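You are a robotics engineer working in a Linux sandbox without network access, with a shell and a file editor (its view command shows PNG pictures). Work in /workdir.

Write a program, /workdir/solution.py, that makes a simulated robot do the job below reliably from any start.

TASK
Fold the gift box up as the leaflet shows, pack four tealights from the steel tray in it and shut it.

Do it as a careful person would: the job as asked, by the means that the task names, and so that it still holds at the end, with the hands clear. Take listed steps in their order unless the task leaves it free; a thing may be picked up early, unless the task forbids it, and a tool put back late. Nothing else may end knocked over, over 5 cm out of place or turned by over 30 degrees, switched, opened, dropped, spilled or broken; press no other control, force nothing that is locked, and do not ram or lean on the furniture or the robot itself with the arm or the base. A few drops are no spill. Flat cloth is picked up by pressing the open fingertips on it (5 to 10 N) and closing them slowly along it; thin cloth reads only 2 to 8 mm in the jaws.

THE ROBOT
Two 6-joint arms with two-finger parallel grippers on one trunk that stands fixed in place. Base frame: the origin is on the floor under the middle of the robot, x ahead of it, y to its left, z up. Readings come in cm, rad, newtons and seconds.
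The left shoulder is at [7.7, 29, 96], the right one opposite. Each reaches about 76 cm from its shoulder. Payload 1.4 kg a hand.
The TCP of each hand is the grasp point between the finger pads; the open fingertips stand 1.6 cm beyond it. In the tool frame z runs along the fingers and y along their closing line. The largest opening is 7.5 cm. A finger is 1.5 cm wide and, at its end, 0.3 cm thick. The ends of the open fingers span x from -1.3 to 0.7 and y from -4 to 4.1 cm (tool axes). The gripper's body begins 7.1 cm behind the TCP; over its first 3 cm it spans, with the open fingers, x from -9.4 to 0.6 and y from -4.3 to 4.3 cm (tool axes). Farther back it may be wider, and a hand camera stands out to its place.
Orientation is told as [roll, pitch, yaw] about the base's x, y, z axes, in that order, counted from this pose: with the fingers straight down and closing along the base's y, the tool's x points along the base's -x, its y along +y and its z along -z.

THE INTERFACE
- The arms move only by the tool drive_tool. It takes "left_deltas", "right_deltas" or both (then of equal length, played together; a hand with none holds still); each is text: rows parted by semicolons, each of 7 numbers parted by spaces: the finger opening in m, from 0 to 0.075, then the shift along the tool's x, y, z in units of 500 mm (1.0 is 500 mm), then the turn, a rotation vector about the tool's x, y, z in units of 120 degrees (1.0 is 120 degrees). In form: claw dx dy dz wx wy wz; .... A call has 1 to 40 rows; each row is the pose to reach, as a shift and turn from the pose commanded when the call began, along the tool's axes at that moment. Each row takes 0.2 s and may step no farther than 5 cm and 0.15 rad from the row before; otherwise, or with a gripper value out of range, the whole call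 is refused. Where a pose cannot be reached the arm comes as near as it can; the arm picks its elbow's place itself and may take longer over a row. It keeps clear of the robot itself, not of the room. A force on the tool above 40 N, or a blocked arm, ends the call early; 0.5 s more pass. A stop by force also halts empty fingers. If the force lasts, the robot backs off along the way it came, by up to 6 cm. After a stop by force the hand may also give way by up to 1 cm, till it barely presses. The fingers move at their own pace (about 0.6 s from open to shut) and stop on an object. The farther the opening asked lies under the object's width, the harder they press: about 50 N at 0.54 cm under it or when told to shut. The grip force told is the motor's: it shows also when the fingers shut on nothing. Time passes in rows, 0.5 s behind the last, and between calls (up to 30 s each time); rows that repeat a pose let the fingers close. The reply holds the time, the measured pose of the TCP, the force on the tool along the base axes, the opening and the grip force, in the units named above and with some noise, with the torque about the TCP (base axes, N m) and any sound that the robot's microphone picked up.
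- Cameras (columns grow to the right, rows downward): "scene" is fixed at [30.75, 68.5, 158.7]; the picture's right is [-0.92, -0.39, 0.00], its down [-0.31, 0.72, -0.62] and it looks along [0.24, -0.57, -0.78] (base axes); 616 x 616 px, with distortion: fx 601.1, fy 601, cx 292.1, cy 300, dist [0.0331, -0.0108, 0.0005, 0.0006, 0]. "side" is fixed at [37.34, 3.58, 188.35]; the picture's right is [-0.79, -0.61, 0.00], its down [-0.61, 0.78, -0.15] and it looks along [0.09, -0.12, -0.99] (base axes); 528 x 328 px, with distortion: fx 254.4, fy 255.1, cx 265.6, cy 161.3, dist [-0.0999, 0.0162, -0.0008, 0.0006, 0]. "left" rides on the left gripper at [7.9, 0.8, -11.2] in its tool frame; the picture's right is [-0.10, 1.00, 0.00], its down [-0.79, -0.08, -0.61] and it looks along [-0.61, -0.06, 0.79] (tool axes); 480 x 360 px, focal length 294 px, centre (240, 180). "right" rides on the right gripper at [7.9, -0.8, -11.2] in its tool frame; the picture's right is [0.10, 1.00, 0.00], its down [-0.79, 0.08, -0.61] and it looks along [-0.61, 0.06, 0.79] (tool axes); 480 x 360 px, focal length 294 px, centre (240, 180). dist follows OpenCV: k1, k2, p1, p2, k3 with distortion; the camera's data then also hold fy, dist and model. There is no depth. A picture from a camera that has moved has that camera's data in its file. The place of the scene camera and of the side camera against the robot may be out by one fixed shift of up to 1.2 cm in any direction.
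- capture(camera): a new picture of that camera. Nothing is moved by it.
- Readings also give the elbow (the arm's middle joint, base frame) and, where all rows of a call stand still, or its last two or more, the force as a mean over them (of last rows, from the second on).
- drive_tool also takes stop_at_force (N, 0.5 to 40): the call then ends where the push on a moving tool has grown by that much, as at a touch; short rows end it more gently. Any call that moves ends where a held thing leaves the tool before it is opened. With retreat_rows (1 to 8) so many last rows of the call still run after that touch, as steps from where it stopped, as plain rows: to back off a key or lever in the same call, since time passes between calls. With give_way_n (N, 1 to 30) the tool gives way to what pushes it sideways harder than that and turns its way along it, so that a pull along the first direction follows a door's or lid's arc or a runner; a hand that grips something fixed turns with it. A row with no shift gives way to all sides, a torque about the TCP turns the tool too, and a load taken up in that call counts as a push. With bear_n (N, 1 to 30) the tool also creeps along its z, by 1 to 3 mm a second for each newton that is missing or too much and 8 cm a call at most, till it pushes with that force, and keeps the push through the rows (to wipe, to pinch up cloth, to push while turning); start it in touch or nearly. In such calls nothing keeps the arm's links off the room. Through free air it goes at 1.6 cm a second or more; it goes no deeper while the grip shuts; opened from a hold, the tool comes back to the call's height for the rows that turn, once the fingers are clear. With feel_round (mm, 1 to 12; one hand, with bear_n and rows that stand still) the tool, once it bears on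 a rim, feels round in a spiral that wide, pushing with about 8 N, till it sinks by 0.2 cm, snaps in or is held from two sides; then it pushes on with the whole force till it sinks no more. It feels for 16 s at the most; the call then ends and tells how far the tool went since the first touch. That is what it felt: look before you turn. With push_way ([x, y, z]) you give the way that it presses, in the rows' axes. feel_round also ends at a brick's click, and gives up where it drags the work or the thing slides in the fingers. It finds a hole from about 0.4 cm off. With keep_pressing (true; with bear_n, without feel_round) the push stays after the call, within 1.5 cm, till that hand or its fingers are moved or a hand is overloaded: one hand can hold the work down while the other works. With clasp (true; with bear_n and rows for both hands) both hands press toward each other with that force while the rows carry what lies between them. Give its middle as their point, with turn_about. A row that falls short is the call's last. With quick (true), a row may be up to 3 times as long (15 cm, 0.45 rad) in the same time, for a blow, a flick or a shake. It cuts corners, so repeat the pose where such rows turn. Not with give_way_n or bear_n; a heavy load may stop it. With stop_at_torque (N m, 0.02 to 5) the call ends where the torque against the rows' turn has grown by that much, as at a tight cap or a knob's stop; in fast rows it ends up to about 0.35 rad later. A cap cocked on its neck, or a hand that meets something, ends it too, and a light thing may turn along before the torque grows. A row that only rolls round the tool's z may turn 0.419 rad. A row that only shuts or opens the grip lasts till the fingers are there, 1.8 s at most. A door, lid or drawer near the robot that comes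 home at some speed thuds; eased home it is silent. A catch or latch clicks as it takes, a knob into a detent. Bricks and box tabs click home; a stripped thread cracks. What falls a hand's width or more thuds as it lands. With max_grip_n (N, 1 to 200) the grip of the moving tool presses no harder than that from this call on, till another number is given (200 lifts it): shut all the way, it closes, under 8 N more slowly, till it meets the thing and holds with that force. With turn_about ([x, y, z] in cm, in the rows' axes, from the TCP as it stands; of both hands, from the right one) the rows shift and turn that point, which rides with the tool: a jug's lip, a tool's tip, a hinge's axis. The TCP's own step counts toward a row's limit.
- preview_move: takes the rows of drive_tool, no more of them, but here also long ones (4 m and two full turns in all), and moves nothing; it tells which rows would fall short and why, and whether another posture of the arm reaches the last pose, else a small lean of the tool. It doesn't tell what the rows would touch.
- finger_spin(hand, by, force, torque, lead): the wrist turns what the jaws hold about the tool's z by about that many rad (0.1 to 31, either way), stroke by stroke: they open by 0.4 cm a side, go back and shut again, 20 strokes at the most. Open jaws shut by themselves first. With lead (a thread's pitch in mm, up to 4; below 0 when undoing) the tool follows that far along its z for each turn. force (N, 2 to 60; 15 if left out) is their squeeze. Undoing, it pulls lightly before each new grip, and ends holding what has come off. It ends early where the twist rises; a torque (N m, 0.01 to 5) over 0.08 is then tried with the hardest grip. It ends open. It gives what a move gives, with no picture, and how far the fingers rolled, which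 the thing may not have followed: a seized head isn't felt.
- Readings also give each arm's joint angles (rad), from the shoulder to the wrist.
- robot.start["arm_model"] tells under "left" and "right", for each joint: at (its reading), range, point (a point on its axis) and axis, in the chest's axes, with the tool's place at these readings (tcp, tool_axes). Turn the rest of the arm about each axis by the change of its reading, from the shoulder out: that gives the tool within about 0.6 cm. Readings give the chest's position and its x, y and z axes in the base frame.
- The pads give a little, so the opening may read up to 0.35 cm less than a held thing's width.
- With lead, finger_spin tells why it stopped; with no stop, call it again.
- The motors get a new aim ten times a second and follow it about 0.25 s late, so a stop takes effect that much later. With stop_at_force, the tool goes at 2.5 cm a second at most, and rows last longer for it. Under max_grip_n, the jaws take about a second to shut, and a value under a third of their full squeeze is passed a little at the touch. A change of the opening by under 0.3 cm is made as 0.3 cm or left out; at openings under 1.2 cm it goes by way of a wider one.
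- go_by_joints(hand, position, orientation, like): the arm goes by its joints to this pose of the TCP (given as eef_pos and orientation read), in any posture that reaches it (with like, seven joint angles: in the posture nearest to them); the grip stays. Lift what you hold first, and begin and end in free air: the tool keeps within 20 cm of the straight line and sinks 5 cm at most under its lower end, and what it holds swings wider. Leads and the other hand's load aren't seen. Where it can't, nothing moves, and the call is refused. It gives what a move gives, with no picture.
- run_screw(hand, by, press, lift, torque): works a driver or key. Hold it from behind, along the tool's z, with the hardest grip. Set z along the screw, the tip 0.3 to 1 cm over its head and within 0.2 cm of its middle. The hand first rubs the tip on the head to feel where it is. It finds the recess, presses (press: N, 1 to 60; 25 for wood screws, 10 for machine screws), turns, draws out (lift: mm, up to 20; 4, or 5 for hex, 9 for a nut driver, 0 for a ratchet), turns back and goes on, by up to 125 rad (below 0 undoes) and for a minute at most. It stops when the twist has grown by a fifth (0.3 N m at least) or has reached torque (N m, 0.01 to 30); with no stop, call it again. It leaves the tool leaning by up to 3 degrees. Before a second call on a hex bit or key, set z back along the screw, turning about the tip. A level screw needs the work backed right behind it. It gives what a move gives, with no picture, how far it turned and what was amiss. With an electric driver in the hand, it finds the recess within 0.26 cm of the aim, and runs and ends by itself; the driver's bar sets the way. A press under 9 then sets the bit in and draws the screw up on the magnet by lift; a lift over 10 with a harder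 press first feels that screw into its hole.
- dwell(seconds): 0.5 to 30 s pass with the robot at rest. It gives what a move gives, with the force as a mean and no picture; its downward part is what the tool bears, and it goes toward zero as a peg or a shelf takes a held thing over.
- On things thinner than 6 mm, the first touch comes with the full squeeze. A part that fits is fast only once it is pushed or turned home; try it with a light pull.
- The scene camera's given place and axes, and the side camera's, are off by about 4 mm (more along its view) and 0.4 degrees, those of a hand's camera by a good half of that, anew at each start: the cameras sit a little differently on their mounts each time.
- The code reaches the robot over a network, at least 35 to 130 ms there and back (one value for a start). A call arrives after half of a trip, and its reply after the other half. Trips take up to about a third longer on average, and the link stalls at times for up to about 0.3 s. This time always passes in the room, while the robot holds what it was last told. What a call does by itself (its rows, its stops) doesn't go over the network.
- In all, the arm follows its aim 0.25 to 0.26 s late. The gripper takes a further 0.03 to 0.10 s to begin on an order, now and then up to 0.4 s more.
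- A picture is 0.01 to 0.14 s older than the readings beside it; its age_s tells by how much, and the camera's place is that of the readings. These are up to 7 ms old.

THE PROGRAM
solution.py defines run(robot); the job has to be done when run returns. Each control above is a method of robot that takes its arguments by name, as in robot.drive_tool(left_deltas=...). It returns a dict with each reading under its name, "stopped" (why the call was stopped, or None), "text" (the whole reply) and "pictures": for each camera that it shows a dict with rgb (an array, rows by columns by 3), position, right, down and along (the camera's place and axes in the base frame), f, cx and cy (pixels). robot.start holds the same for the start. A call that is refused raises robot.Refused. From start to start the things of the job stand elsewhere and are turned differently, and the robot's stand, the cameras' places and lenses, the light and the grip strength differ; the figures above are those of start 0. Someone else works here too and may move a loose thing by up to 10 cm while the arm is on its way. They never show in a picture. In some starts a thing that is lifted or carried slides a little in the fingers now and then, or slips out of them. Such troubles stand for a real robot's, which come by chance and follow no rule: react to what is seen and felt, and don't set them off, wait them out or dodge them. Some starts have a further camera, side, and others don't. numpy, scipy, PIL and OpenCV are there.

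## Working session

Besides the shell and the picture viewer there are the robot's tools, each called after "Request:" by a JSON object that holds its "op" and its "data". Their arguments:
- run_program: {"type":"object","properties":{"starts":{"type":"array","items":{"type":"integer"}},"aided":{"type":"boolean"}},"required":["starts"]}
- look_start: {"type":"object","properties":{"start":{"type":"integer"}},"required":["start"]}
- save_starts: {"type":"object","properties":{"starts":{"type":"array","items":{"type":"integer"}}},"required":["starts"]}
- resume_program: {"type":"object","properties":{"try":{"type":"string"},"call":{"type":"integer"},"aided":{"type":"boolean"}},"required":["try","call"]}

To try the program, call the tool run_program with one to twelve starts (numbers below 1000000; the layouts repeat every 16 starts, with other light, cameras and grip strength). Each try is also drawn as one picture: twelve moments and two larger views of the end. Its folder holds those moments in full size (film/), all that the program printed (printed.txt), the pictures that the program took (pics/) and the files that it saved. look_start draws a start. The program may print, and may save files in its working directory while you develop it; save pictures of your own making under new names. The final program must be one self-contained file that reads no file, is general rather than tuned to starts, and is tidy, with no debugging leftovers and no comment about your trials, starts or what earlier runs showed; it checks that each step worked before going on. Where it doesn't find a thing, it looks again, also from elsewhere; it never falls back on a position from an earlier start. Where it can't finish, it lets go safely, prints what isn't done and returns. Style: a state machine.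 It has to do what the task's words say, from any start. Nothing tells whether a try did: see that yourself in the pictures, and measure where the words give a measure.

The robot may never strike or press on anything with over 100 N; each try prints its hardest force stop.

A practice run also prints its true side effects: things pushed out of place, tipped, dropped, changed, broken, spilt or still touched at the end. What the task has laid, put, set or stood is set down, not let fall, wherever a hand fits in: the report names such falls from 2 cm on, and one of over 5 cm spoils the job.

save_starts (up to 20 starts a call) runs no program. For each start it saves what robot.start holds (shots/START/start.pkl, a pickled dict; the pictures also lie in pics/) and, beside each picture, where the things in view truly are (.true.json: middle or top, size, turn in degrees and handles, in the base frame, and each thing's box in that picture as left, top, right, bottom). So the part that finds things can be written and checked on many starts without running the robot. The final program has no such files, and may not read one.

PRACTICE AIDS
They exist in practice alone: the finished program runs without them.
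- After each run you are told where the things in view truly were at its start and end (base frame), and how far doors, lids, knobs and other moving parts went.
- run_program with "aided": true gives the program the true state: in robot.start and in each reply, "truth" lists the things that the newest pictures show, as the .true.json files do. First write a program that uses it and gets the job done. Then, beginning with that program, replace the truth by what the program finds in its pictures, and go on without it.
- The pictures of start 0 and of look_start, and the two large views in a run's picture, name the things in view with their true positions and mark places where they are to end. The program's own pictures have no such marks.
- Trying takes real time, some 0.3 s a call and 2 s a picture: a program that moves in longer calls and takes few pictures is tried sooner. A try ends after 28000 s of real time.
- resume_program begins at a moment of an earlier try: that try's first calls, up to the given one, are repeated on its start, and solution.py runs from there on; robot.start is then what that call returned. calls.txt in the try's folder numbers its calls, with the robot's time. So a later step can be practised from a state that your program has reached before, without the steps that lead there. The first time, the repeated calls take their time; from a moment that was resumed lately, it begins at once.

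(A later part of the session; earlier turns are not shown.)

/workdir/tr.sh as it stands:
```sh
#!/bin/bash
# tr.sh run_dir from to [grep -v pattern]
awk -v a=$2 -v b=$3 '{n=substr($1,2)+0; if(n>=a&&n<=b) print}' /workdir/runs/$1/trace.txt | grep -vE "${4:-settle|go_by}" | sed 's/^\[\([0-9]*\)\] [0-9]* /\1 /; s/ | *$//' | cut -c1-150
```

```bash
cd /workdir && ./tr.sh 108_start30 96 190 'look|dwell' | cut -c1-140 | awk 'NR%1==0' | grep "| .* |" | head -40; ./tr.sh 107_start21 30 86 | cut -c1-140 | grep "| .* |"; cat v/feat.log
```

```text
98 nick l 10.8,-0.1,-0.4 err 0.8,-0.1,-1.9 g4.7 N5 F18 | s+=4 | 46.2 42.2 170
104 nick l 8.2,-1.1,1.4 err -1.8,-1.1,-0.1 g4.2 N0 F12 |  | 48.0 42.7 168
105 nick/release l 5.2,0.4,6.9 err 0.3,0.4,-1.6 g7.5 N0 F5 |  | 45.6 41.6 171
112 nick l 11.3,0.4,-0.5 err 1.0,0.4,-0.5 g4.8 N0 F14 |  | 45.1 41.7 171
121 nick/release l 5.1,0.5,7.6 err 0.3,0.5,-0.9 g7.3 N0 F6 |  | 42.4 41.4 172
128 nick l 11.8,1.0,-0.4 err 1.5,1.0,-0.3 g4.8 N1 F12 |  | 41.6 41.6 172
129 nick l 12.3,0.9,-0.6 err 1.1,0.9,-1.9 g4.5 N3 F16 |  | 41.5 41.6 172
138 nick/release l 5.1,0.3,7.8 err 0.3,0.3,-0.7 g7.3 N0 F5 | s+=24 | 39.4 41.7 173
145 scoop l 12.6,1.3,0.0 err 2.1,1.3,-0.7 g3.1 N0 F5 | bk=3 fr=2 s+=13 | 37.7 41.9 173 tilt 10
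146 scoop l 5.0,0.3,7.8 err 0.1,0.3,-0.7 g7.3 N0 F4 | bk=-0 s+=21 | 38.1 41.6 173
153 nick l 12.1,1.2,-0.3 err 1.8,1.2,-0.2 g4.7 N1 F10 | fr=1 | 37.0 41.8 174
154 nick l 12.8,1.1,-0.3 err 1.4,1.1,-1.7 g4.5 N2 F13 |  | 36.4 42.2 175 tilt 1
157 nick l 12.8,1.2,-0.1 err 1.4,1.2,-1.4 g4.2 N11 F31 | s+=40 | 36.3 42.2 175
159 nick l 12.4,1.3,0.5 err 1.0,1.3,-0.9 g4.2 N11 F32 | s+=57 | 36.2 42.2 175
161 nick l 14.7,1.0,1.3 err 3.3,1.0,-0.0 g4.2 N12 F23 | s+=72 | 32.9 41.9 170
163 nick/release l 7.3,0.4,5.9 err 2.4,0.4,-2.6 g7.3 N0 F3 | s+=40 | 28.8 42.1 167
170 scoop l 13.4,1.3,0.4 err 3.4,1.3,0.4 g5.9 N0 F4 | s+=39 | 28.6 42.1 167 tilt 13
171 scoop l 12.5,1.4,0.1 err 4.4,1.4,-2.0 g3.6 N0 F3 |  | 28.1 42.3 168 tilt 12
172 scoop l 5.6,-0.7,0.8 err -1.0,-0.7,-0.6 g0.0 N18 F4 | bk=-2 s+=24 | 34.4 42.0 164 tilt 10
174 scoop l 8.1,-0.0,2.0 err -0.0,-0.0,-0.1 g0.0 N17 F4 | bk=-0 s+=29 | 32.3 42.7 171
175 scoop l 4.0,-0.5,8.1 err -0.9,-0.5,-0.4 g7.3 N0 F5 | s+=31 | 29.5 43.9 174
183 scoop l 10.1,-0.4,0.3 err 1.9,-0.4,-2.0 g3.7 N0 F2 |  | 30.0 43.8 173
184 scoop l 6.3,0.5,1.6 err -0.2,0.5,0.1 g0.2 N54 F9 | be+=-3 fe+=-3 s+=138 | 29.1 42.9 171
186 scoop l 9.1,1.2,1.5 err 1.0,1.2,-0.7 g0.2 N53 F4 | be+=-1 fe+=-1 s+=105 | 27.8 42.4 172 tilt 12
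187 scoop l 4.3,0.2,7.5 err -0.5,0.2,-1.0 g7.3 N0 F5 | s+=81 | 28.1 42.4 172
40 nick l -10.0,-0.2,-0.7 err 0.4,-0.2,-0.7 g4.7 N0 F11 |  | 29.6 37.9 -161
42 nick l -8.1,-1.2,0.0 err 1.2,-1.2,-1.0 g3.9 N0 F26 | s-=8 | 29.5 37.9 -161
43 nick/release l -4.3,-0.3,7.8 err 0.6,-0.3,-0.7 g7.3 N0 F3 |  | 30.1 38.2 -159
50 nick l -10.2,-0.7,-0.7 err 0.2,-0.7,-0.7 g4.7 N0 F16 |  | 30.1 38.1 -159
51 nick l -8.6,-1.4,0.4 err 0.9,-1.4,-0.7 g4.4 N28 F27 | s-=56 | 30.0 38.1 -159
52 nick/wait dwell |  | 30.1 38.1 -159
53 nick/release l -4.4,-0.1,7.9 err 0.5,-0.1,-0.6 g7.2 N0 F3 | s-=24 | 30.4 38.3 -158
57 scoop l -8.2,-0.4,1.7 err 2.2,-0.4,-1.2 g6.5 N0 F4 | s-=23 | 30.8 38.6 -159
60 scoop l -9.8,-0.9,-0.3 err 0.7,-0.9,-1.1 g3.0 N1 F6 | w-=2 s-=3 | 30.3 38.3 -158 tilt 3
61 scoop l -3.6,-0.2,7.5 err 1.3,-0.2,-1.0 g7.4 N0 F3 | s-=13 | 30.3 38.6 -158
69 nick l -9.3,-0.6,1.5 err 0.1,-0.6,0.5 g4.0 N10 F8 | s-=64 | 30.4 38.7 -158
70 nick/release l -9.6,-0.7,1.7 err -4.8,-0.7,-6.8 g4.0 N0 F4 | s-=27 | 30.5 38.7 -158
71 nick/release l -4.6,-0.1,8.5 err 0.3,-0.1,-0.0 g7.3 N0 F3 |  | 30.6 38.8 -159
78 scoop l -9.5,-0.4,-0.0 err 0.9,-0.4,-0.6 g3.4 N2 F6 | s-=34 | 30.1 38.6 -158
79 scoop l -7.3,-0.1,2.1 err 0.8,-0.1,-0.7 g0.2 N51 F5 | s-=87 | 29.7 38.5 -158
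80 scoop l -5.7,-0.1,1.5 err 0.6,-0.1,-0.5 g0.2 N51 F6 | s-=133 | 30.2 38.5 -159
82 scoop l -7.8,-0.4,2.1 err 0.3,-0.4,-0.7 g0.2 N51 F5 | w-=0 s-=89 | 30.3 39.1 -158
83 scoop l -4.0,0.1,8.1 err 0.9,0.1,-0.4 g7.3 N0 F3 | s-=77 | 29.8 38.9 -158
```

```bash
cd /workdir && ./tr.sh 107_start28 134 222 'look|dwell|park|rise' | cut -c1-140 | grep "| [a-z]"; echo; ./tr.sh 107_start28 285 450 'dwell' | cut -c1-150 | grep -v " | $"; sed -n '/== raise_near/,/\[457\]/p' runs/107_start28/log.txt | cut -c1-150
```

```text
142 carry/grip l 8.5,4.0,1.8 err -0.4,0.0,0.2 g0.2 N53 F1 | s+=89 | 40.9 22.1 179
146 keep_place/carry l 8.5,4.2,10.4 err -0.3,0.2,-0.2 g5.7 N0 F1 | s+=65 | 41.4 6.3 180
158 flatten l 4.2,0.4,1.2 err 0.0,0.4,0.8 g2.9 N2 F6 | be+=-2 fe+=-2 s+=135 | 42.1 6.0 -180
160 flatten/release l 4.4,-0.0,7.8 err -0.5,-0.0,-0.7 g7.5 N0 F8 | fe+=-1 s+=77 | 42.1 6.3 -180
168 flatten l 4.4,0.4,1.2 err 0.6,0.2,1.1 g3.2 N2 F9 | be+=-4 fe+=-4 s+=135 | 42.6 6.0 -179
170 flatten/release l 4.8,-0.1,8.2 err -0.1,-0.1,-0.3 g7.5 N0 F6 | s+=78 | 42.6 6.4 -179
181 carry/grip l 8.6,-0.1,1.7 err 0.1,-0.1,-0.1 g0.2 N53 F3 | s+=90 | 42.3 6.4 -179
184 keep_place/carry l 8.4,0.1,10.5 err -0.3,0.1,-0.1 g5.0 N0 F2 | s+=78
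197 flatten l 1.4,1.3,0.4 err -2.5,0.9,0.3 g1.7 N10 F26 | s-=91 be+=-15 fe+=-15 s+=143 | 45.6 4.7 178
199 flatten/release l 4.7,-0.0,8.8 err -0.2,-0.0,0.3 g7.5 N0 F7 | be+=-4 fe+=-4 s+=85 | 45.7 5.1 177
210 carry/grip l 8.3,-0.1,1.8 err -0.0,-0.1,-0.0 g0.2 N53 F5 | s+=90 | 45.5 5.1 177
212 keep_place/carry l 8.1,0.2,10.7 err -0.4,0.3,-0.0 g4.3 N0 F2 | s+=85

286 approach/rise l -11.6,-5.6,10.7 err -0.0,0.1,-0.3 g0.0 N41 F6
287 approach/swing go_by l -5.1,-19.2,12.0 err 6.4,-13.6,1.0 g0.0 N41 F7
288 approach/swing go_by l 1.0,-15.1,10.3 err 6.7,3.0,-2.7 g0.0 N41 F6
289 lift_front/approach l 0.1,-14.7,10.7 err 0.1,-0.0,-0.3 g7.5 N0 F5
291 raise_front_wall/lift_front l 0.5,-16.3,3.1 err 0.5,-0.1,0.1 g7.5 N0 F3
292 lift_front/settle l 0.1,-16.2,2.7 err 0.1,0.0,-0.2 g7.5 N0 F4
293 lift_front/settle l -0.4,-16.1,3.0 err -0.4,0.1,0.0 g7.5 N0 F4
294 raise_front_wall/lift_front l 0.5,-12.3,8.1 err 0.5,1.2,0.2 g7.5 N0 F3 | fr=32 in=11 s-=90 rim=12
296 raise_front_wall/lift_front l -0.3,-16.0,12.1 err -0.3,0.3,0.1 g7.5 N0 F2 | fr=15 in=1 rim=1 | 41.8 6.1 179
298 lift_front/look l 0.2,-20.3,9.2 err 0.2,0.3,0.2 g0.0 N41 F3 |  | 41.8 6.1 180
300 approach/rise l -0.5,-20.7,10.6 err -0.2,-0.1,-0.4 g0.0 N41 F2
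301 approach/swing go_by l 0.3,-14.7,11.0 err 0.6,5.9,-0.0 g0.0 N41 F5
302 sweep_front/approach l 0.0,-14.6,11.1 err 0.0,0.0,0.1 g7.5 N0 F6
304 raise_front_wall/sweep_front l 0.2,-18.0,4.4 err 0.2,0.0,0.2 g7.5 N0 F3
305 sweep_front/settle l 0.2,-18.0,4.2 err 0.2,0.0,-0.0 g7.5 N0 F5
306 raise_front_wall/sweep_front l -0.0,-18.1,3.0 err -0.0,-0.1,-0.3 g7.5 N0 F7
307 raise_front_wall/sweep_front l -0.3,-16.9,3.1 err -0.3,-0.9,-0.2 g7.5 N0 F9
308 raise_front_wall/sweep_front l -0.0,-14.7,3.1 err -0.0,0.2,-0.2 g7.5 N0 F2
309 raise_front_wall/sweep_front l -0.1,-15.0,5.7 err -0.1,0.1,0.1 g7.5 N0 F3 | fr=20
310 raise_front_wall/sweep_front l 0.1,-13.4,8.5 err 0.1,0.1,-0.1 g7.5 N0 F6 | fr=34 in=4 rim=5
311 raise_front_wall/sweep_front l 0.0,-11.2,10.5 err 0.0,-0.1,-0.2 g7.5 N0 F6 | fr=52 in=5 fe-=87 rim=6
312 raise_front_wall/sweep_front l 0.0,-8.5,11.7 err 0.0,0.1,-0.1 g7.5 N0 F7 | fr=71 fe-=88 s-=90
313 raise_front_wall/sweep_front l 0.4,-6.0,11.2 err 0.4,0.4,-0.2 g7.5 N0 F6 | fr=89 fe-=90
314 raise_front_wall/sweep_front l 0.2,-5.1,11.1 err 0.2,0.4,-0.1 g7.5 N0 F7 | fr=91 in=10 rim=12
315 raise_front_wall/sweep_front l 0.2,-5.0,11.0 err 0.2,0.0,-0.0 g7.5 N0 F7 | rim=13
316 raise_front_wall/sweep_front l 0.1,-4.7,10.8 err 0.1,-0.3,0.2 g7.5 N0 F7 | in=12 rim=19
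317 raise_front_wall/sweep_front l 0.1,-4.1,10.3 err 0.1,-0.2,0.4 g7.5 N0 F7 | fe+=92 rim=30
318 raise_front_wall/sweep_front l 0.1,-3.0,9.2 err 0.1,0.3,0.3 g7.5 N0 F3 | fe-=90 fe+=94 rim=56
319 raise_front_wall/sweep_front l 0.2,-2.3,7.8 err 0.2,0.5,0.4 g7.5 N0 F8 | fe+=96 s+=86 rim=70
321 raise_front_wall/sweep_front l -0.1,-16.1,12.7 err -0.1,0.5,-0.3 g7.5 N0 F5 | fr=51 in=2 fe+=90 s+=85 rim=39
323 sweep_front/look l 0.1,-8.7,13.1 err 0.1,-0.0,0.1 g0.0 N40 F7 | fe-=87 | 41.8 6.2 180
325 approach/swing go_by l 4.4,-14.9,14.0 err 4.5,-6.4,1.0 g0.0 N41 F5
326 approach/swing go_by l 8.9,-5.7,10.4 err 5.0,9.3,-3.6 g0.0 N41 F5
327 right_wall/approach l 8.0,-5.4,11.0 err 0.1,0.1,0.0 g4.0 N0 F5
328 right_walls/right_wall l 7.3,-5.7,3.4 err 0.4,-0.2,0.2 g4.0 N0 F4
329 right_walls/right_wall l 6.4,-5.5,3.4 err 0.0,-0.0,0.2 g4.0 N0 F4
330 right_walls/right_wall l 6.0,-5.6,3.3 err 0.4,-0.1,0.1 g4.0 N0 F6 | s+=91
332 right_walls/right_wall l 7.4,-5.4,10.0 err -0.4,0.1,0.0 g4.0 N0 F2 | s+=85
334 right_wall/look l 12.4,-5.7,10.0 err 0.2,-0.2,0.0 g0.0 N41 F5
336 approach/rise l 11.9,-5.3,13.4 err -0.4,0.3,0.1 g0.0 N41 F2
337 approach/swing go_by l 6.0,-18.1,15.6 err -6.4,-12.5,2.2 g0.0 N41 F6
338 approach/swing go_by l -0.3,-14.0,14.1 err -6.5,3.6,-1.6 g0.0 N41 F5
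339 tuck_front/approach l -0.0,-13.7,14.2 err -0.0,-0.0,0.2 g5.0 N0 F7
341 roll_front_wall/tuck_front l 0.1,-13.1,7.3 err 0.1,-0.0,0.6 g4.4 N0 F4
342 tuck_front/settle l -0.1,-12.9,7.1 err -0.1,0.2,0.4 g4.4 N0 F3
343 tuck_front/settle l 0.1,-13.1,6.5 err 0.1,-0.0,-0.2 g4.4 N0 F3 | rim=42
344 roll_front_wall/tuck_front l 0.5,-8.6,5.8 err 0.5,-0.1,-0.6 g4.4 N0 F5 | fr=81 fe-=89 rim=46
345 roll_front_wall/tuck_front l 0.4,-7.7,5.4 err 0.4,0.0,-0.1 g4.7 N0 F4 | fr=88 in=3 rim=52
346 roll_front_wall/tuck_front l 0.3,-7.2,4.6 err 0.3,0.0,0.2 g4.7 N0 F2 | fr=90 in=7 fe-=90 fe+=96 rim=68
347 roll_front_wall/tuck_front l 0.2,-7.0,4.0 err 0.2,0.1,0.4 g4.3 N0 F7 | in=9 fe+=97 s+=88 rim=83
348 roll_front_wall/tuck_front l 0.2,-6.9,3.3 err 0.2,0.3,0.6 g3.7 N0 F8 | in=12 fe+=95 s+=91 rim=96
349 roll_front_wall/tuck_front l 0.0,-7.0,2.6 err 0.0,0.3,0.7 g3.3 N1 F8 | in=30 fe+=93 rim=98
350 roll_front_wall/tuck_front l -0.4,-7.0,1.5 err -0.4,0.3,0.5 g3.3 N2 F7 | in=43
351 roll_front_wall/tuck_front l -0.6,-7.1,0.1 err -0.6,0.2,-0.3 g3.3 N1 F4 | in=52 fe+=92
352 roll_front_wall/tuck_front l -0.7,-7.1,-0.1 err -0.7,0.2,-0.5 g3.3 N2 F6
353 roll_front_wall/tuck_front l -0.5,-7.3,0.6 err -0.5,0.2,-0.3 g2.5 N9 F6 | bk=2 fr=89 in=62 fe+=90 rim=96 | 41.9 6.2 180 tilt 2
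354 roll_front_wall/tuck_front l -0.8,-8.0,0.6 err -0.8,-0.2,-0.3 g1.8 N0 F1 | bk=0 fr=90 in=109 s+=89 rim=70 | 41.9 6.1 179
355 roll_front_wall/tuck_front l -0.7,-7.9,0.6 err -0.7,-0.1,-0.3 g1.8 N0 F5
356 roll_front_wall/tuck_front l -0.5,-8.0,0.5 err -0.5,0.1,-0.4 g1.2 N0 F4
357 roll_front_wall/tuck_front l 0.0,-8.2,0.8 err 0.0,-0.1,-0.7 g1.2 N0 F4 |  | 41.9 6.2 180
358 tuck_front/grip l 0.1,-8.1,0.8 err 0.1,-0.1,-0.7 g1.0 N6 F1
359 roll_front_wall/tuck_front l -0.0,-8.2,0.1 err -0.0,0.5,-0.2 g1.0 N6 F3 |  | 41.8 6.3 180
360 recover/let_go l 0.0,-8.5,0.1 err 0.1,-0.3,0.0 g3.0 N0 F2 |  | 41.9 6.2 180
361 let_go/rise l -0.5,-8.2,12.8 err -0.4,0.0,-0.5 g3.0 N0 F2
362 recover/let_go r 0.4,2.3,8.6 err -2.7,-3.7,8.2 g2.0 N0 F2 | fr=52 in=64 fe-=87 fe+=88 s+=86 rim=52 | 41.9 6.1 180
363 let_go/rise r 0.1,6.0,22.7 err -3.0,0.0,9.4 g2.0 N0 F3
364 park/swing go_by l 11.0,-35.8,24.0 err 11.1,-27.6,10.7 g3.0 N0 F2
365 approach/swing go_by r 3.3,5.4,11.6 err 0.2,-0.6,-1.6 g2.0 N0 F1
366 hold_floor/approach r 3.0,6.1,11.2 err 0.0,0.1,-0.0 g0.0 N41 F4
368 hold_for_front/hold_floor r 3.6,6.5,-0.3 err 0.6,0.5,-0.5 g0.0 N41 F21
369 approach/swing go_by l 8.5,-5.4,11.9 err -3.7,30.2,-12.1 g3.0 N0 F1
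370 right_wall/approach l 8.2,-5.6,10.9 err 0.1,-0.1,-0.1 g4.0 N0 F3
371 right_walls/right_wall l 7.6,-6.0,3.4 err 0.5,-0.5,0.2 g4.0 N0 F4 | fr=50
372 right_walls/right_wall l 6.5,-5.6,3.3 err 0.1,-0.1,0.1 g4.0 N0 F5 | s+=88
373 right_walls/right_wall l 6.3,-5.6,3.2 err 0.6,-0.1,0.0 g4.0 N0 F6 | s+=92
375 right_walls/right_wall l 7.5,-5.4,10.0 err -0.3,0.1,0.0 g4.0 N0 F2 | s+=85
377 right_wall/look l 12.5,-5.8,10.0 err 0.3,-0.3,0.0 g0.0 N40 F5 |  | 41.9 6.2 180
379 approach/rise l 12.0,-5.7,10.8 err 0.0,-0.2,-0.2 g0.0 N41 F2
380 approach/swing go_by l 5.5,-18.0,14.6 err -6.5,-12.5,3.6 g0.0 N41 F5
381 approach/swing go_by l -0.5,-13.9,14.2 err -6.5,3.6,-0.3 g0.0 N41 F5
382 tuck_front/approach l 0.0,-13.7,14.1 err 0.0,-0.0,0.1 g5.0 N0 F6
384 roll_front_wall/tuck_front l 0.1,-10.6,5.2 err 0.1,-0.5,-0.0 g4.8 N0 F2
385 tuck_front/settle l 0.4,-10.4,5.0 err 0.4,-0.2,-0.3 g4.8 N0 F5
386 tuck_front/settle l -0.5,-10.1,5.6 err -0.5,0.1,0.3 g4.8 N0 F5
387 roll_front_wall/tuck_front l -0.1,-9.1,4.6 err -0.1,-2.1,1.1 g4.3 N2 F15 | fr=48 in=53 fe+=89 rim=64
388 roll_front_wall/tuck_front l -0.1,-9.0,4.4 err -0.1,-1.9,1.6 g3.7 N2 F17 | fr=52 in=56 fe-=101 fe+=105 s+=89 rim=65
389 roll_front_wall/tuck_front l -0.2,-8.7,4.4 err -0.2,-1.4,2.5 g3.2 N0 F21 | fr=56 in=63 fe-=117 fe+=122 rim=58 | 41.9 6.1 180
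390 roll_front_wall/tuck_front l -0.2,-8.7,4.3 err -0.2,-1.4,3.3 g3.2 N0 F26 | fe-=118 fe+=124
391 roll_front_wall/tuck_front l -0.2,-8.7,4.2 err -0.2,-1.4,3.8 g3.2 N0 F30
392 roll_front_wall/tuck_front l -0.2,-8.7,4.2 err -0.2,-1.4,3.9 g3.2 N0 F30
393 roll_front_wall/tuck_front l -0.2,-8.5,4.5 err -0.2,-1.0,3.6 g2.4 N0 F18 | fr=57 in=67 fe-=117 s-=90 rim=55
394 roll_front_wall/tuck_front l -0.3,-8.3,4.6 err -0.3,-0.5,3.7 g1.8 N0 F16 | fe-=116 fe+=122
395 roll_front_wall/tuck_front l -0.3,-8.1,4.6 err -0.3,0.0,3.7 g1.2 N0 F16 | fe-=115 fe+=121
396 roll_front_wall/tuck_front l -0.3,-8.1,4.7 err -0.3,-0.1,3.2 g1.2 N0 F10
397 tuck_front/grip l -0.3,-7.6,4.7 err -0.3,0.5,3.2 g0.0 N33 F9 | fr=56 fe-=101 fe+=111
398 roll_front_wall/tuck_front l 0.1,-8.0,3.6 err 0.1,0.8,3.3 g0.0 N34 F36 | in=72 rim=50
399 roll_front_wall/tuck_front l -0.4,-7.8,4.4 err -0.4,0.9,4.1 g0.0 N33 F21
400 roll_front_wall/tuck_front l -0.4,-7.6,4.6 err -0.4,0.5,3.1 g1.4 N0 F9 | fe-=99 fe+=110
401 tuck_front/grip l -0.4,-7.3,4.6 err -0.4,0.7,3.1 g0.0 N6 F9 | fe-=93 fe+=105
402 roll_front_wall/tuck_front l -0.1,-7.7,3.7 err -0.1,1.1,3.4 g0.0 N6 F36 | fr=57 in=76 rim=46
403 roll_front_wall/tuck_front l -0.5,-7.5,4.5 err -0.5,1.2,4.2 g0.0 N6 F22 | fe+=107
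404 roll_front_wall/tuck_front l -0.4,-6.8,4.7 err -0.4,1.3,3.2 g1.4 N0 F9 | fe-=91 fe+=102
405 tuck_front/grip l -0.4,-7.3,4.6 err -0.4,0.7,3.1 g0.0 N17 F8 | fr=58 in=73 fe-=88 fe+=108 rim=48
406 roll_front_wall/tuck_front l -0.1,-7.6,3.6 err -0.1,1.2,3.3 g0.0 N17 F37 | in=76 s+=90 rim=46
407 roll_front_wall/tuck_front l -0.5,-7.5,4.5 err -0.5,1.2,4.2 g0.0 N17 F21 |  | 41.9 6.2 180
408 roll_front_wall/tuck_front l -0.4,-6.7,4.6 err -0.4,1.4,3.1 g1.4 N0 F9 | fe+=104 rim=47
409 tuck_front/grip l -0.4,-7.2,4.6 err -0.4,0.8,3.1 g0.0 N17 F9 | in=73 fe+=109 rim=48
410 roll_front_wall/tuck_front l -0.1,-7.6,3.6 err -0.1,1.2,3.3 g0.0 N16 F36 | fr=60 in=75 rim=47
411 roll_front_wall/tuck_front l -0.5,-7.5,4.4 err -0.5,1.3,4.1 g0.0 N16 F22
412 roll_front_wall/tuck_front l -0.3,-7.3,11.2 err -0.3,0.9,0.2 g3.0 N0 F2 | fr=51 in=64 fe+=88 s+=85 rim=50
414 tuck_front/look l 0.3,-16.2,12.0 err 0.3,-0.6,-0.0 g0.0 N36 F6
416 approach/swing go_by l 4.4,-18.2,13.3 err 4.3,-2.7,1.3 g0.0 N36 F5
417 approach/swing go_by l 8.8,-5.5,10.8 err 4.8,13.0,-2.7 g0.0 N36 F4
418 right_wall/approach l 8.1,-5.5,11.0 err 0.1,-0.0,-0.0 g4.0 N0 F6
419 right_walls/right_wall l 7.5,-6.0,3.3 err 0.5,-0.5,0.1 g4.0 N0 F4
420 right_walls/right_wall l 6.5,-5.6,3.4 err 0.1,-0.1,0.2 g4.0 N0 F5
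421 right_walls/right_wall l 6.0,-5.6,3.2 err 0.4,-0.1,-0.0 g4.0 N1 F6 | s+=92
423 right_walls/right_wall l 7.2,-5.2,10.2 err -0.6,0.3,0.2 g4.0 N0 F2 | s+=85
425 right_wall/look l 12.1,-5.5,10.1 err -0.1,-0.0,0.1 g0.0 N41 F5
427 approach/rise l 12.0,-5.5,11.1 err -0.2,0.0,0.1 g0.0 N41 F2
428 approach/swing go_by l 5.7,-18.0,14.5 err -6.5,-12.5,3.5 g0.0 N41 F5
429 approach/swing go_by l -0.5,-14.1,14.1 err -6.6,3.5,-0.4 g0.0 N41 F6
430 tuck_front/approach l 0.1,-13.6,14.1 err 0.1,0.0,0.1 g5.0 N0 F7
432 roll_front_wall/tuck_front l 0.0,-10.8,5.3 err 0.0,-0.4,-0.1 g4.8 N0 F2
433 tuck_front/settle l 0.2,-10.5,5.4 err 0.2,-0.1,0.0 g4.8 N0 F5
434 roll_front_wall/tuck_front l 0.2,-8.9,4.5 err 0.2,-1.8,0.9 g4.2 N2 F14 | fr=60 fe+=92
435 roll_front_wall/tuck_front l 0.3,-8.4,4.3 err 0.3,-1.2,1.6 g3.8 N3 F17 | fr=69 fe+=100 s+=88 rim=51
436 roll_front_wall/tuck_front l 0.2,-8.3,4.1 err 0.2,-1.0,2.2 g3.3 N4 F21 | fr=73 in=65 fe+=102 s+=92 rim=54
437 roll_front_wall/tuck_front l 0.1,-8.3,4.0 err 0.1,-1.0,3.0 g3.3 N3 F29
438 roll_front_wall/tuck_front l 0.3,-8.4,3.9 err 0.3,-1.1,3.4 g3.3 N3 F30
439 roll_front_wall/tuck_front l 0.2,-8.4,3.9 err 0.2,-1.1,3.6 g3.3 N3 F28
440 roll_front_wall/tuck_front l 0.2,-8.3,4.2 err 0.2,-0.8,3.3 g2.6 N15 F17 | fr=77 in=92 rim=30
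441 roll_front_wall/tuck_front l 0.0,-8.4,4.4 err 0.0,-0.5,3.5 g2.2 N23 F16 | fr=80 in=106 fe-=89 rim=15
442 roll_front_wall/tuck_front l 0.1,-8.4,4.4 err 0.1,-0.3,3.5 g2.0 N40 F16 | fr=82 in=112 rim=10
443 roll_front_wall/tuck_front l 0.0,-8.4,4.5 err 0.0,-0.4,3.0 g1.9 N28 F11 | fr=83
444 tuck_front/grip l 0.1,-8.4,4.5 err 0.1,-0.3,3.0 g2.0 N7 F10 | fr=82 in=90 rim=32
445 roll_front_wall/tuck_front l 0.5,-8.7,3.5 err 0.5,0.1,3.2 g2.1 N8 F34 | in=88 rim=35
446 roll_front_wall/tuck_front l 0.0,-8.3,4.3 err 0.0,0.4,4.0 g1.4 N53 F21 | fr=89 in=123 rim=0
447 roll_front_wall/tuck_front l -0.1,-8.1,2.3 err -0.1,-0.1,0.8 g1.4 N2 F1 | fr=90 in=112 fe+=90 s+=88 rim=57 | 42.0 6.2 180
448 tuck_front/grip l -0.1,-8.3,2.3 err -0.1,-0.3,0.8 g0.9 N8 F2 | in=119 rim=61
449 roll_front_wall/tuck_front l 0.1,-8.6,0.0 err 0.1,0.2,-0.3 g0.9 N9 F2 | in=112 rim=68
450 recover/let_go l 0.1,-8.6,0.1 err 0.0,-0.0,0.1 g2.9 N0 F1 | fr=89 in=104 rim=63
== raise_near_side (call 134, t 236, real 272)
[138] carry le 230/170 x1 box -0.1 0.2 0 z0.3 |
[147] carry le 229/164 x1 box -0.2 0.0 0 z0.3 |
[150] fold_up le 209/178 x1 box -0.1 0.1 0 z0.3 | fe-=-16~12(-31)*
[154] fold_up le 333/255 x1 box -0.2 0.1 0 z0.3 | fe-=-16~12(-31)*
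   [158] fold_up/flatten !! ['stopped in row 18 (left hand): the force on the tool passed its limit at 40 N (the readings are from after the stop)']
[163] fold_up le 335/241 x1 box -0.1 0.1 1 z0.3 | s+=79~1(77) fe+=-16~12(-1)* fe-=-16~13(-31)*
   [168] fold_up/flatten !! ['stopped in row 16 (left hand): the force on the tool passed its limit at 46 N (the readings are from after the stop)']
[173] fold_up le 343/249 x1 box -0.1 0.0 0 z0.3 | fe+=-32~12(-1)* fe-=-16~13(-31)*
[177] carry le 224/174 x1 box -0.1 0.0 0 z0.3 | fe+=-32~12(-1)* fe-=-16~13(-31)*
[185] carry le 219/169 x1 box -0.0 -0.0 -0 z0.3 | fe+=-32~12(-1)* fe-=-16~13(-31)*
[188] fold_up le 232/179 x1 box 0.1 -0.0 -0 z0.3 | fe+=-32~12(-1)* fe-=-16~13(-31)*
[192] fold_up le 347/243 x1 box 0.0 -0.0 0 z0.3 | fe+=-32~12(-1)* fe-=-16~13(-31)*
[202] fold_up le 340/249 x1 box -0.3 0.1 1 z0.3 | s+=85~1(85) fe+=-48~12(-4)* fe-=-16~13(-31)*
[206] carry le 203/161 x1 box -0.2 0.0 1 z0.3 | fe+=-48~12(-4)* fe-=-16~13(-31)*
[213] carry le 201/160 x1 box -0.1 0.0 0 z0.3 | fe+=-48~12(-4)* fe-=-16~13(-31)*
[216] fold_up le 222/179 x1 box 0.0 0.2 1 z0.3 | fe+=-48~12(-4)* fe-=-16~13(-31)*
[220] fold_up le 359/254 x1 box -0.0 0.0 1 z0.3 | fe+=-48~12(-4)* fe-=-16~13(-31)*
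== fold_front_ears (call 220, t 389, real 435)
[225] hold_floor ri 215/171 x1 box 0.1 0.2 1 z0.3 | fe+=-48~13(-4)* fe-=-31~1(-31?)
[229] fold_ear le 125/105 x2 box -0.0 -0.2 1 z0.3 | fe+=-3~1(-4)
[245] fold_ear le 266/252 x7 box -0.2 -0.0 -0 z0.3 | fe+=90~1(90)
[249] fold_ear le 99/90 x1 box 0.2 -0.3 -1 z0.3 |
[264] fold_ear le 235/227 x7 box 0.0 -0.1 1 z0.3 | s-=82~2(80) fe-=86~1(86)
[274] right_wall le 271/241 x1 box -0.1 0.2 1 z0.3 |
[285] right_wall le 195/195 x1 box 0.5 0.1 -1 z0.3 | s-=92~1(92)
== raise_front_wall (call 285, t 493, real 575)
[290] lift_front le 87/86 x1 box 0.2 0.0 -0 z0.3 |
[299] lift_front le 213/220 x3 box -0.0 0.0 -0 z0.3 | fr=12~2(15)
== raise_front_wall (call 299, t 514, real 601)
[303] sweep_front le 94/100 x1 box -0.1 0.1 -0 z0.2 |
[324] sweep_front le 199/219 x6 box -0.2 0.2 -0 z0.2 | fr=53~1(51) rim=22~6(39)* in=22~5(2)*
== raise_front_wall (call 324, t 543, real 640)
== roll_front_wall (call 324, t 543, real 640)
[335] right_wall le 227/256 x2 box -0.1 0.1 -0 z0.2 | rim=23~6(39)* in=23~5(2)*
[340] tuck_front le 95/121 x2 box -0.1 0.1 -0 z0.2 | rim=24~6(39)* in=25~5(2)*
   [354] roll_front_wall/tuck_front !! ['stopped in row 2 (left hand): the held thing left the tool']
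   [359] roll_front_wall/tuck_front !! ['stopped in row 7 (left hand): the force on the tool passed its limit at 40 N (the readings are from after the
TROUBLE Stopped stopped in row 7 (left hand): the force on the tool passed its limit at 40 N (the readings are from after the stop); the commanded pos
== roll_front_wall (call 363, t 593, real 701)
[367] hold_floor ri 149/129 x6 box 0.1 0.3 -0 z0.2 | rim=58~6(52?) in=58~6(64)
[378] right_wall le 223/201 x1 box -0.0 0.2 -0 z0.2 |
[383] tuck_front le 97/90 x1 box -0.2 -0.0 -0 z0.2 |
[415] tuck_front le 175/173 x2 box -0.0 0.1 0 z0.2 | fr=49~2(51)
== roll_front_wall (call 415, t 663, real 785)
[426] right_wall le 223/200 x1 box -0.0 0.1 -0 z0.2 |
[431] tuck_front le 92/91 x1 box -0.1 -0.2 -0 z0.2 |
   [449] roll_front_wall/tuck_front !! ['stopped in row 8 (left hand): the force on the tool passed its limit at 40 N (the readings are from after the
TROUBLE Stopped stopped in row 8 (left hand): the force on the tool passed its limit at 40 N (the readings are from after the stop); the commanded pos
== roll_front_wall (call 453, t 719, real 860)
[457] hold_floor ri 150/131 x5 box -0.3 0.1 0 z0.2 | fr=76~5(52?) rim=90~8(32?) in=90~8(69)*
```

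```bash
cd /workdir; ps aux | grep -v grep | grep python | head; tail -3 v/feat.log; ls -la v/*.pkl; wc -l src/*.py
```

```text
real	8m43.565s
user	16m34.216s
sys	0m1.292s
-rw-r--r-- 1 agent agent   44935 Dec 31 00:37 v/cal.pkl
-rw-r--r-- 1 agent agent   13756 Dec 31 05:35 v/cal2.pkl
-rw-r--r-- 1 agent agent 2536096 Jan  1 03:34 v/feat_107_106.pkl
-rw-r--r-- 1 agent agent      35 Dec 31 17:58 v/tip_066_start15.pkl
-rw-r--r-- 1 agent agent   10382 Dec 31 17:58 v/tip_069_start12.pkl
-rw-r--r-- 1 agent agent   10382 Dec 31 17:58 v/tip_069_start14.pkl
-rw-r--r-- 1 agent agent   44274 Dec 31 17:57 v/tip_071_start0.pkl
-rw-r--r-- 1 agent agent   21679 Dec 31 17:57 v/tip_071_start8.pkl
-rw-r--r-- 1 agent agent   22706 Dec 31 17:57 v/tip_078_start8.pkl
-rw-r--r-- 1 agent agent   25787 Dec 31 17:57 v/tip_079_start11.pkl
-rw-r--r-- 1 agent agent   16545 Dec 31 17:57 v/tip_079_start2.pkl
-rw-r--r-- 1 agent agent   11409 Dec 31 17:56 v/tip_079_start5.pkl
-rw-r--r-- 1 agent agent 2425502 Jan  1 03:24 v/tones.pkl
   174 src/a_geometry.py
   123 src/b_box.py
   241 src/c_pictures.py
   321 src/d_belief.py
   320 src/e_arms.py
   485 src/f_folding.py
   253 src/g_packing.py
   326 src/h_job.py
  2243 total
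```

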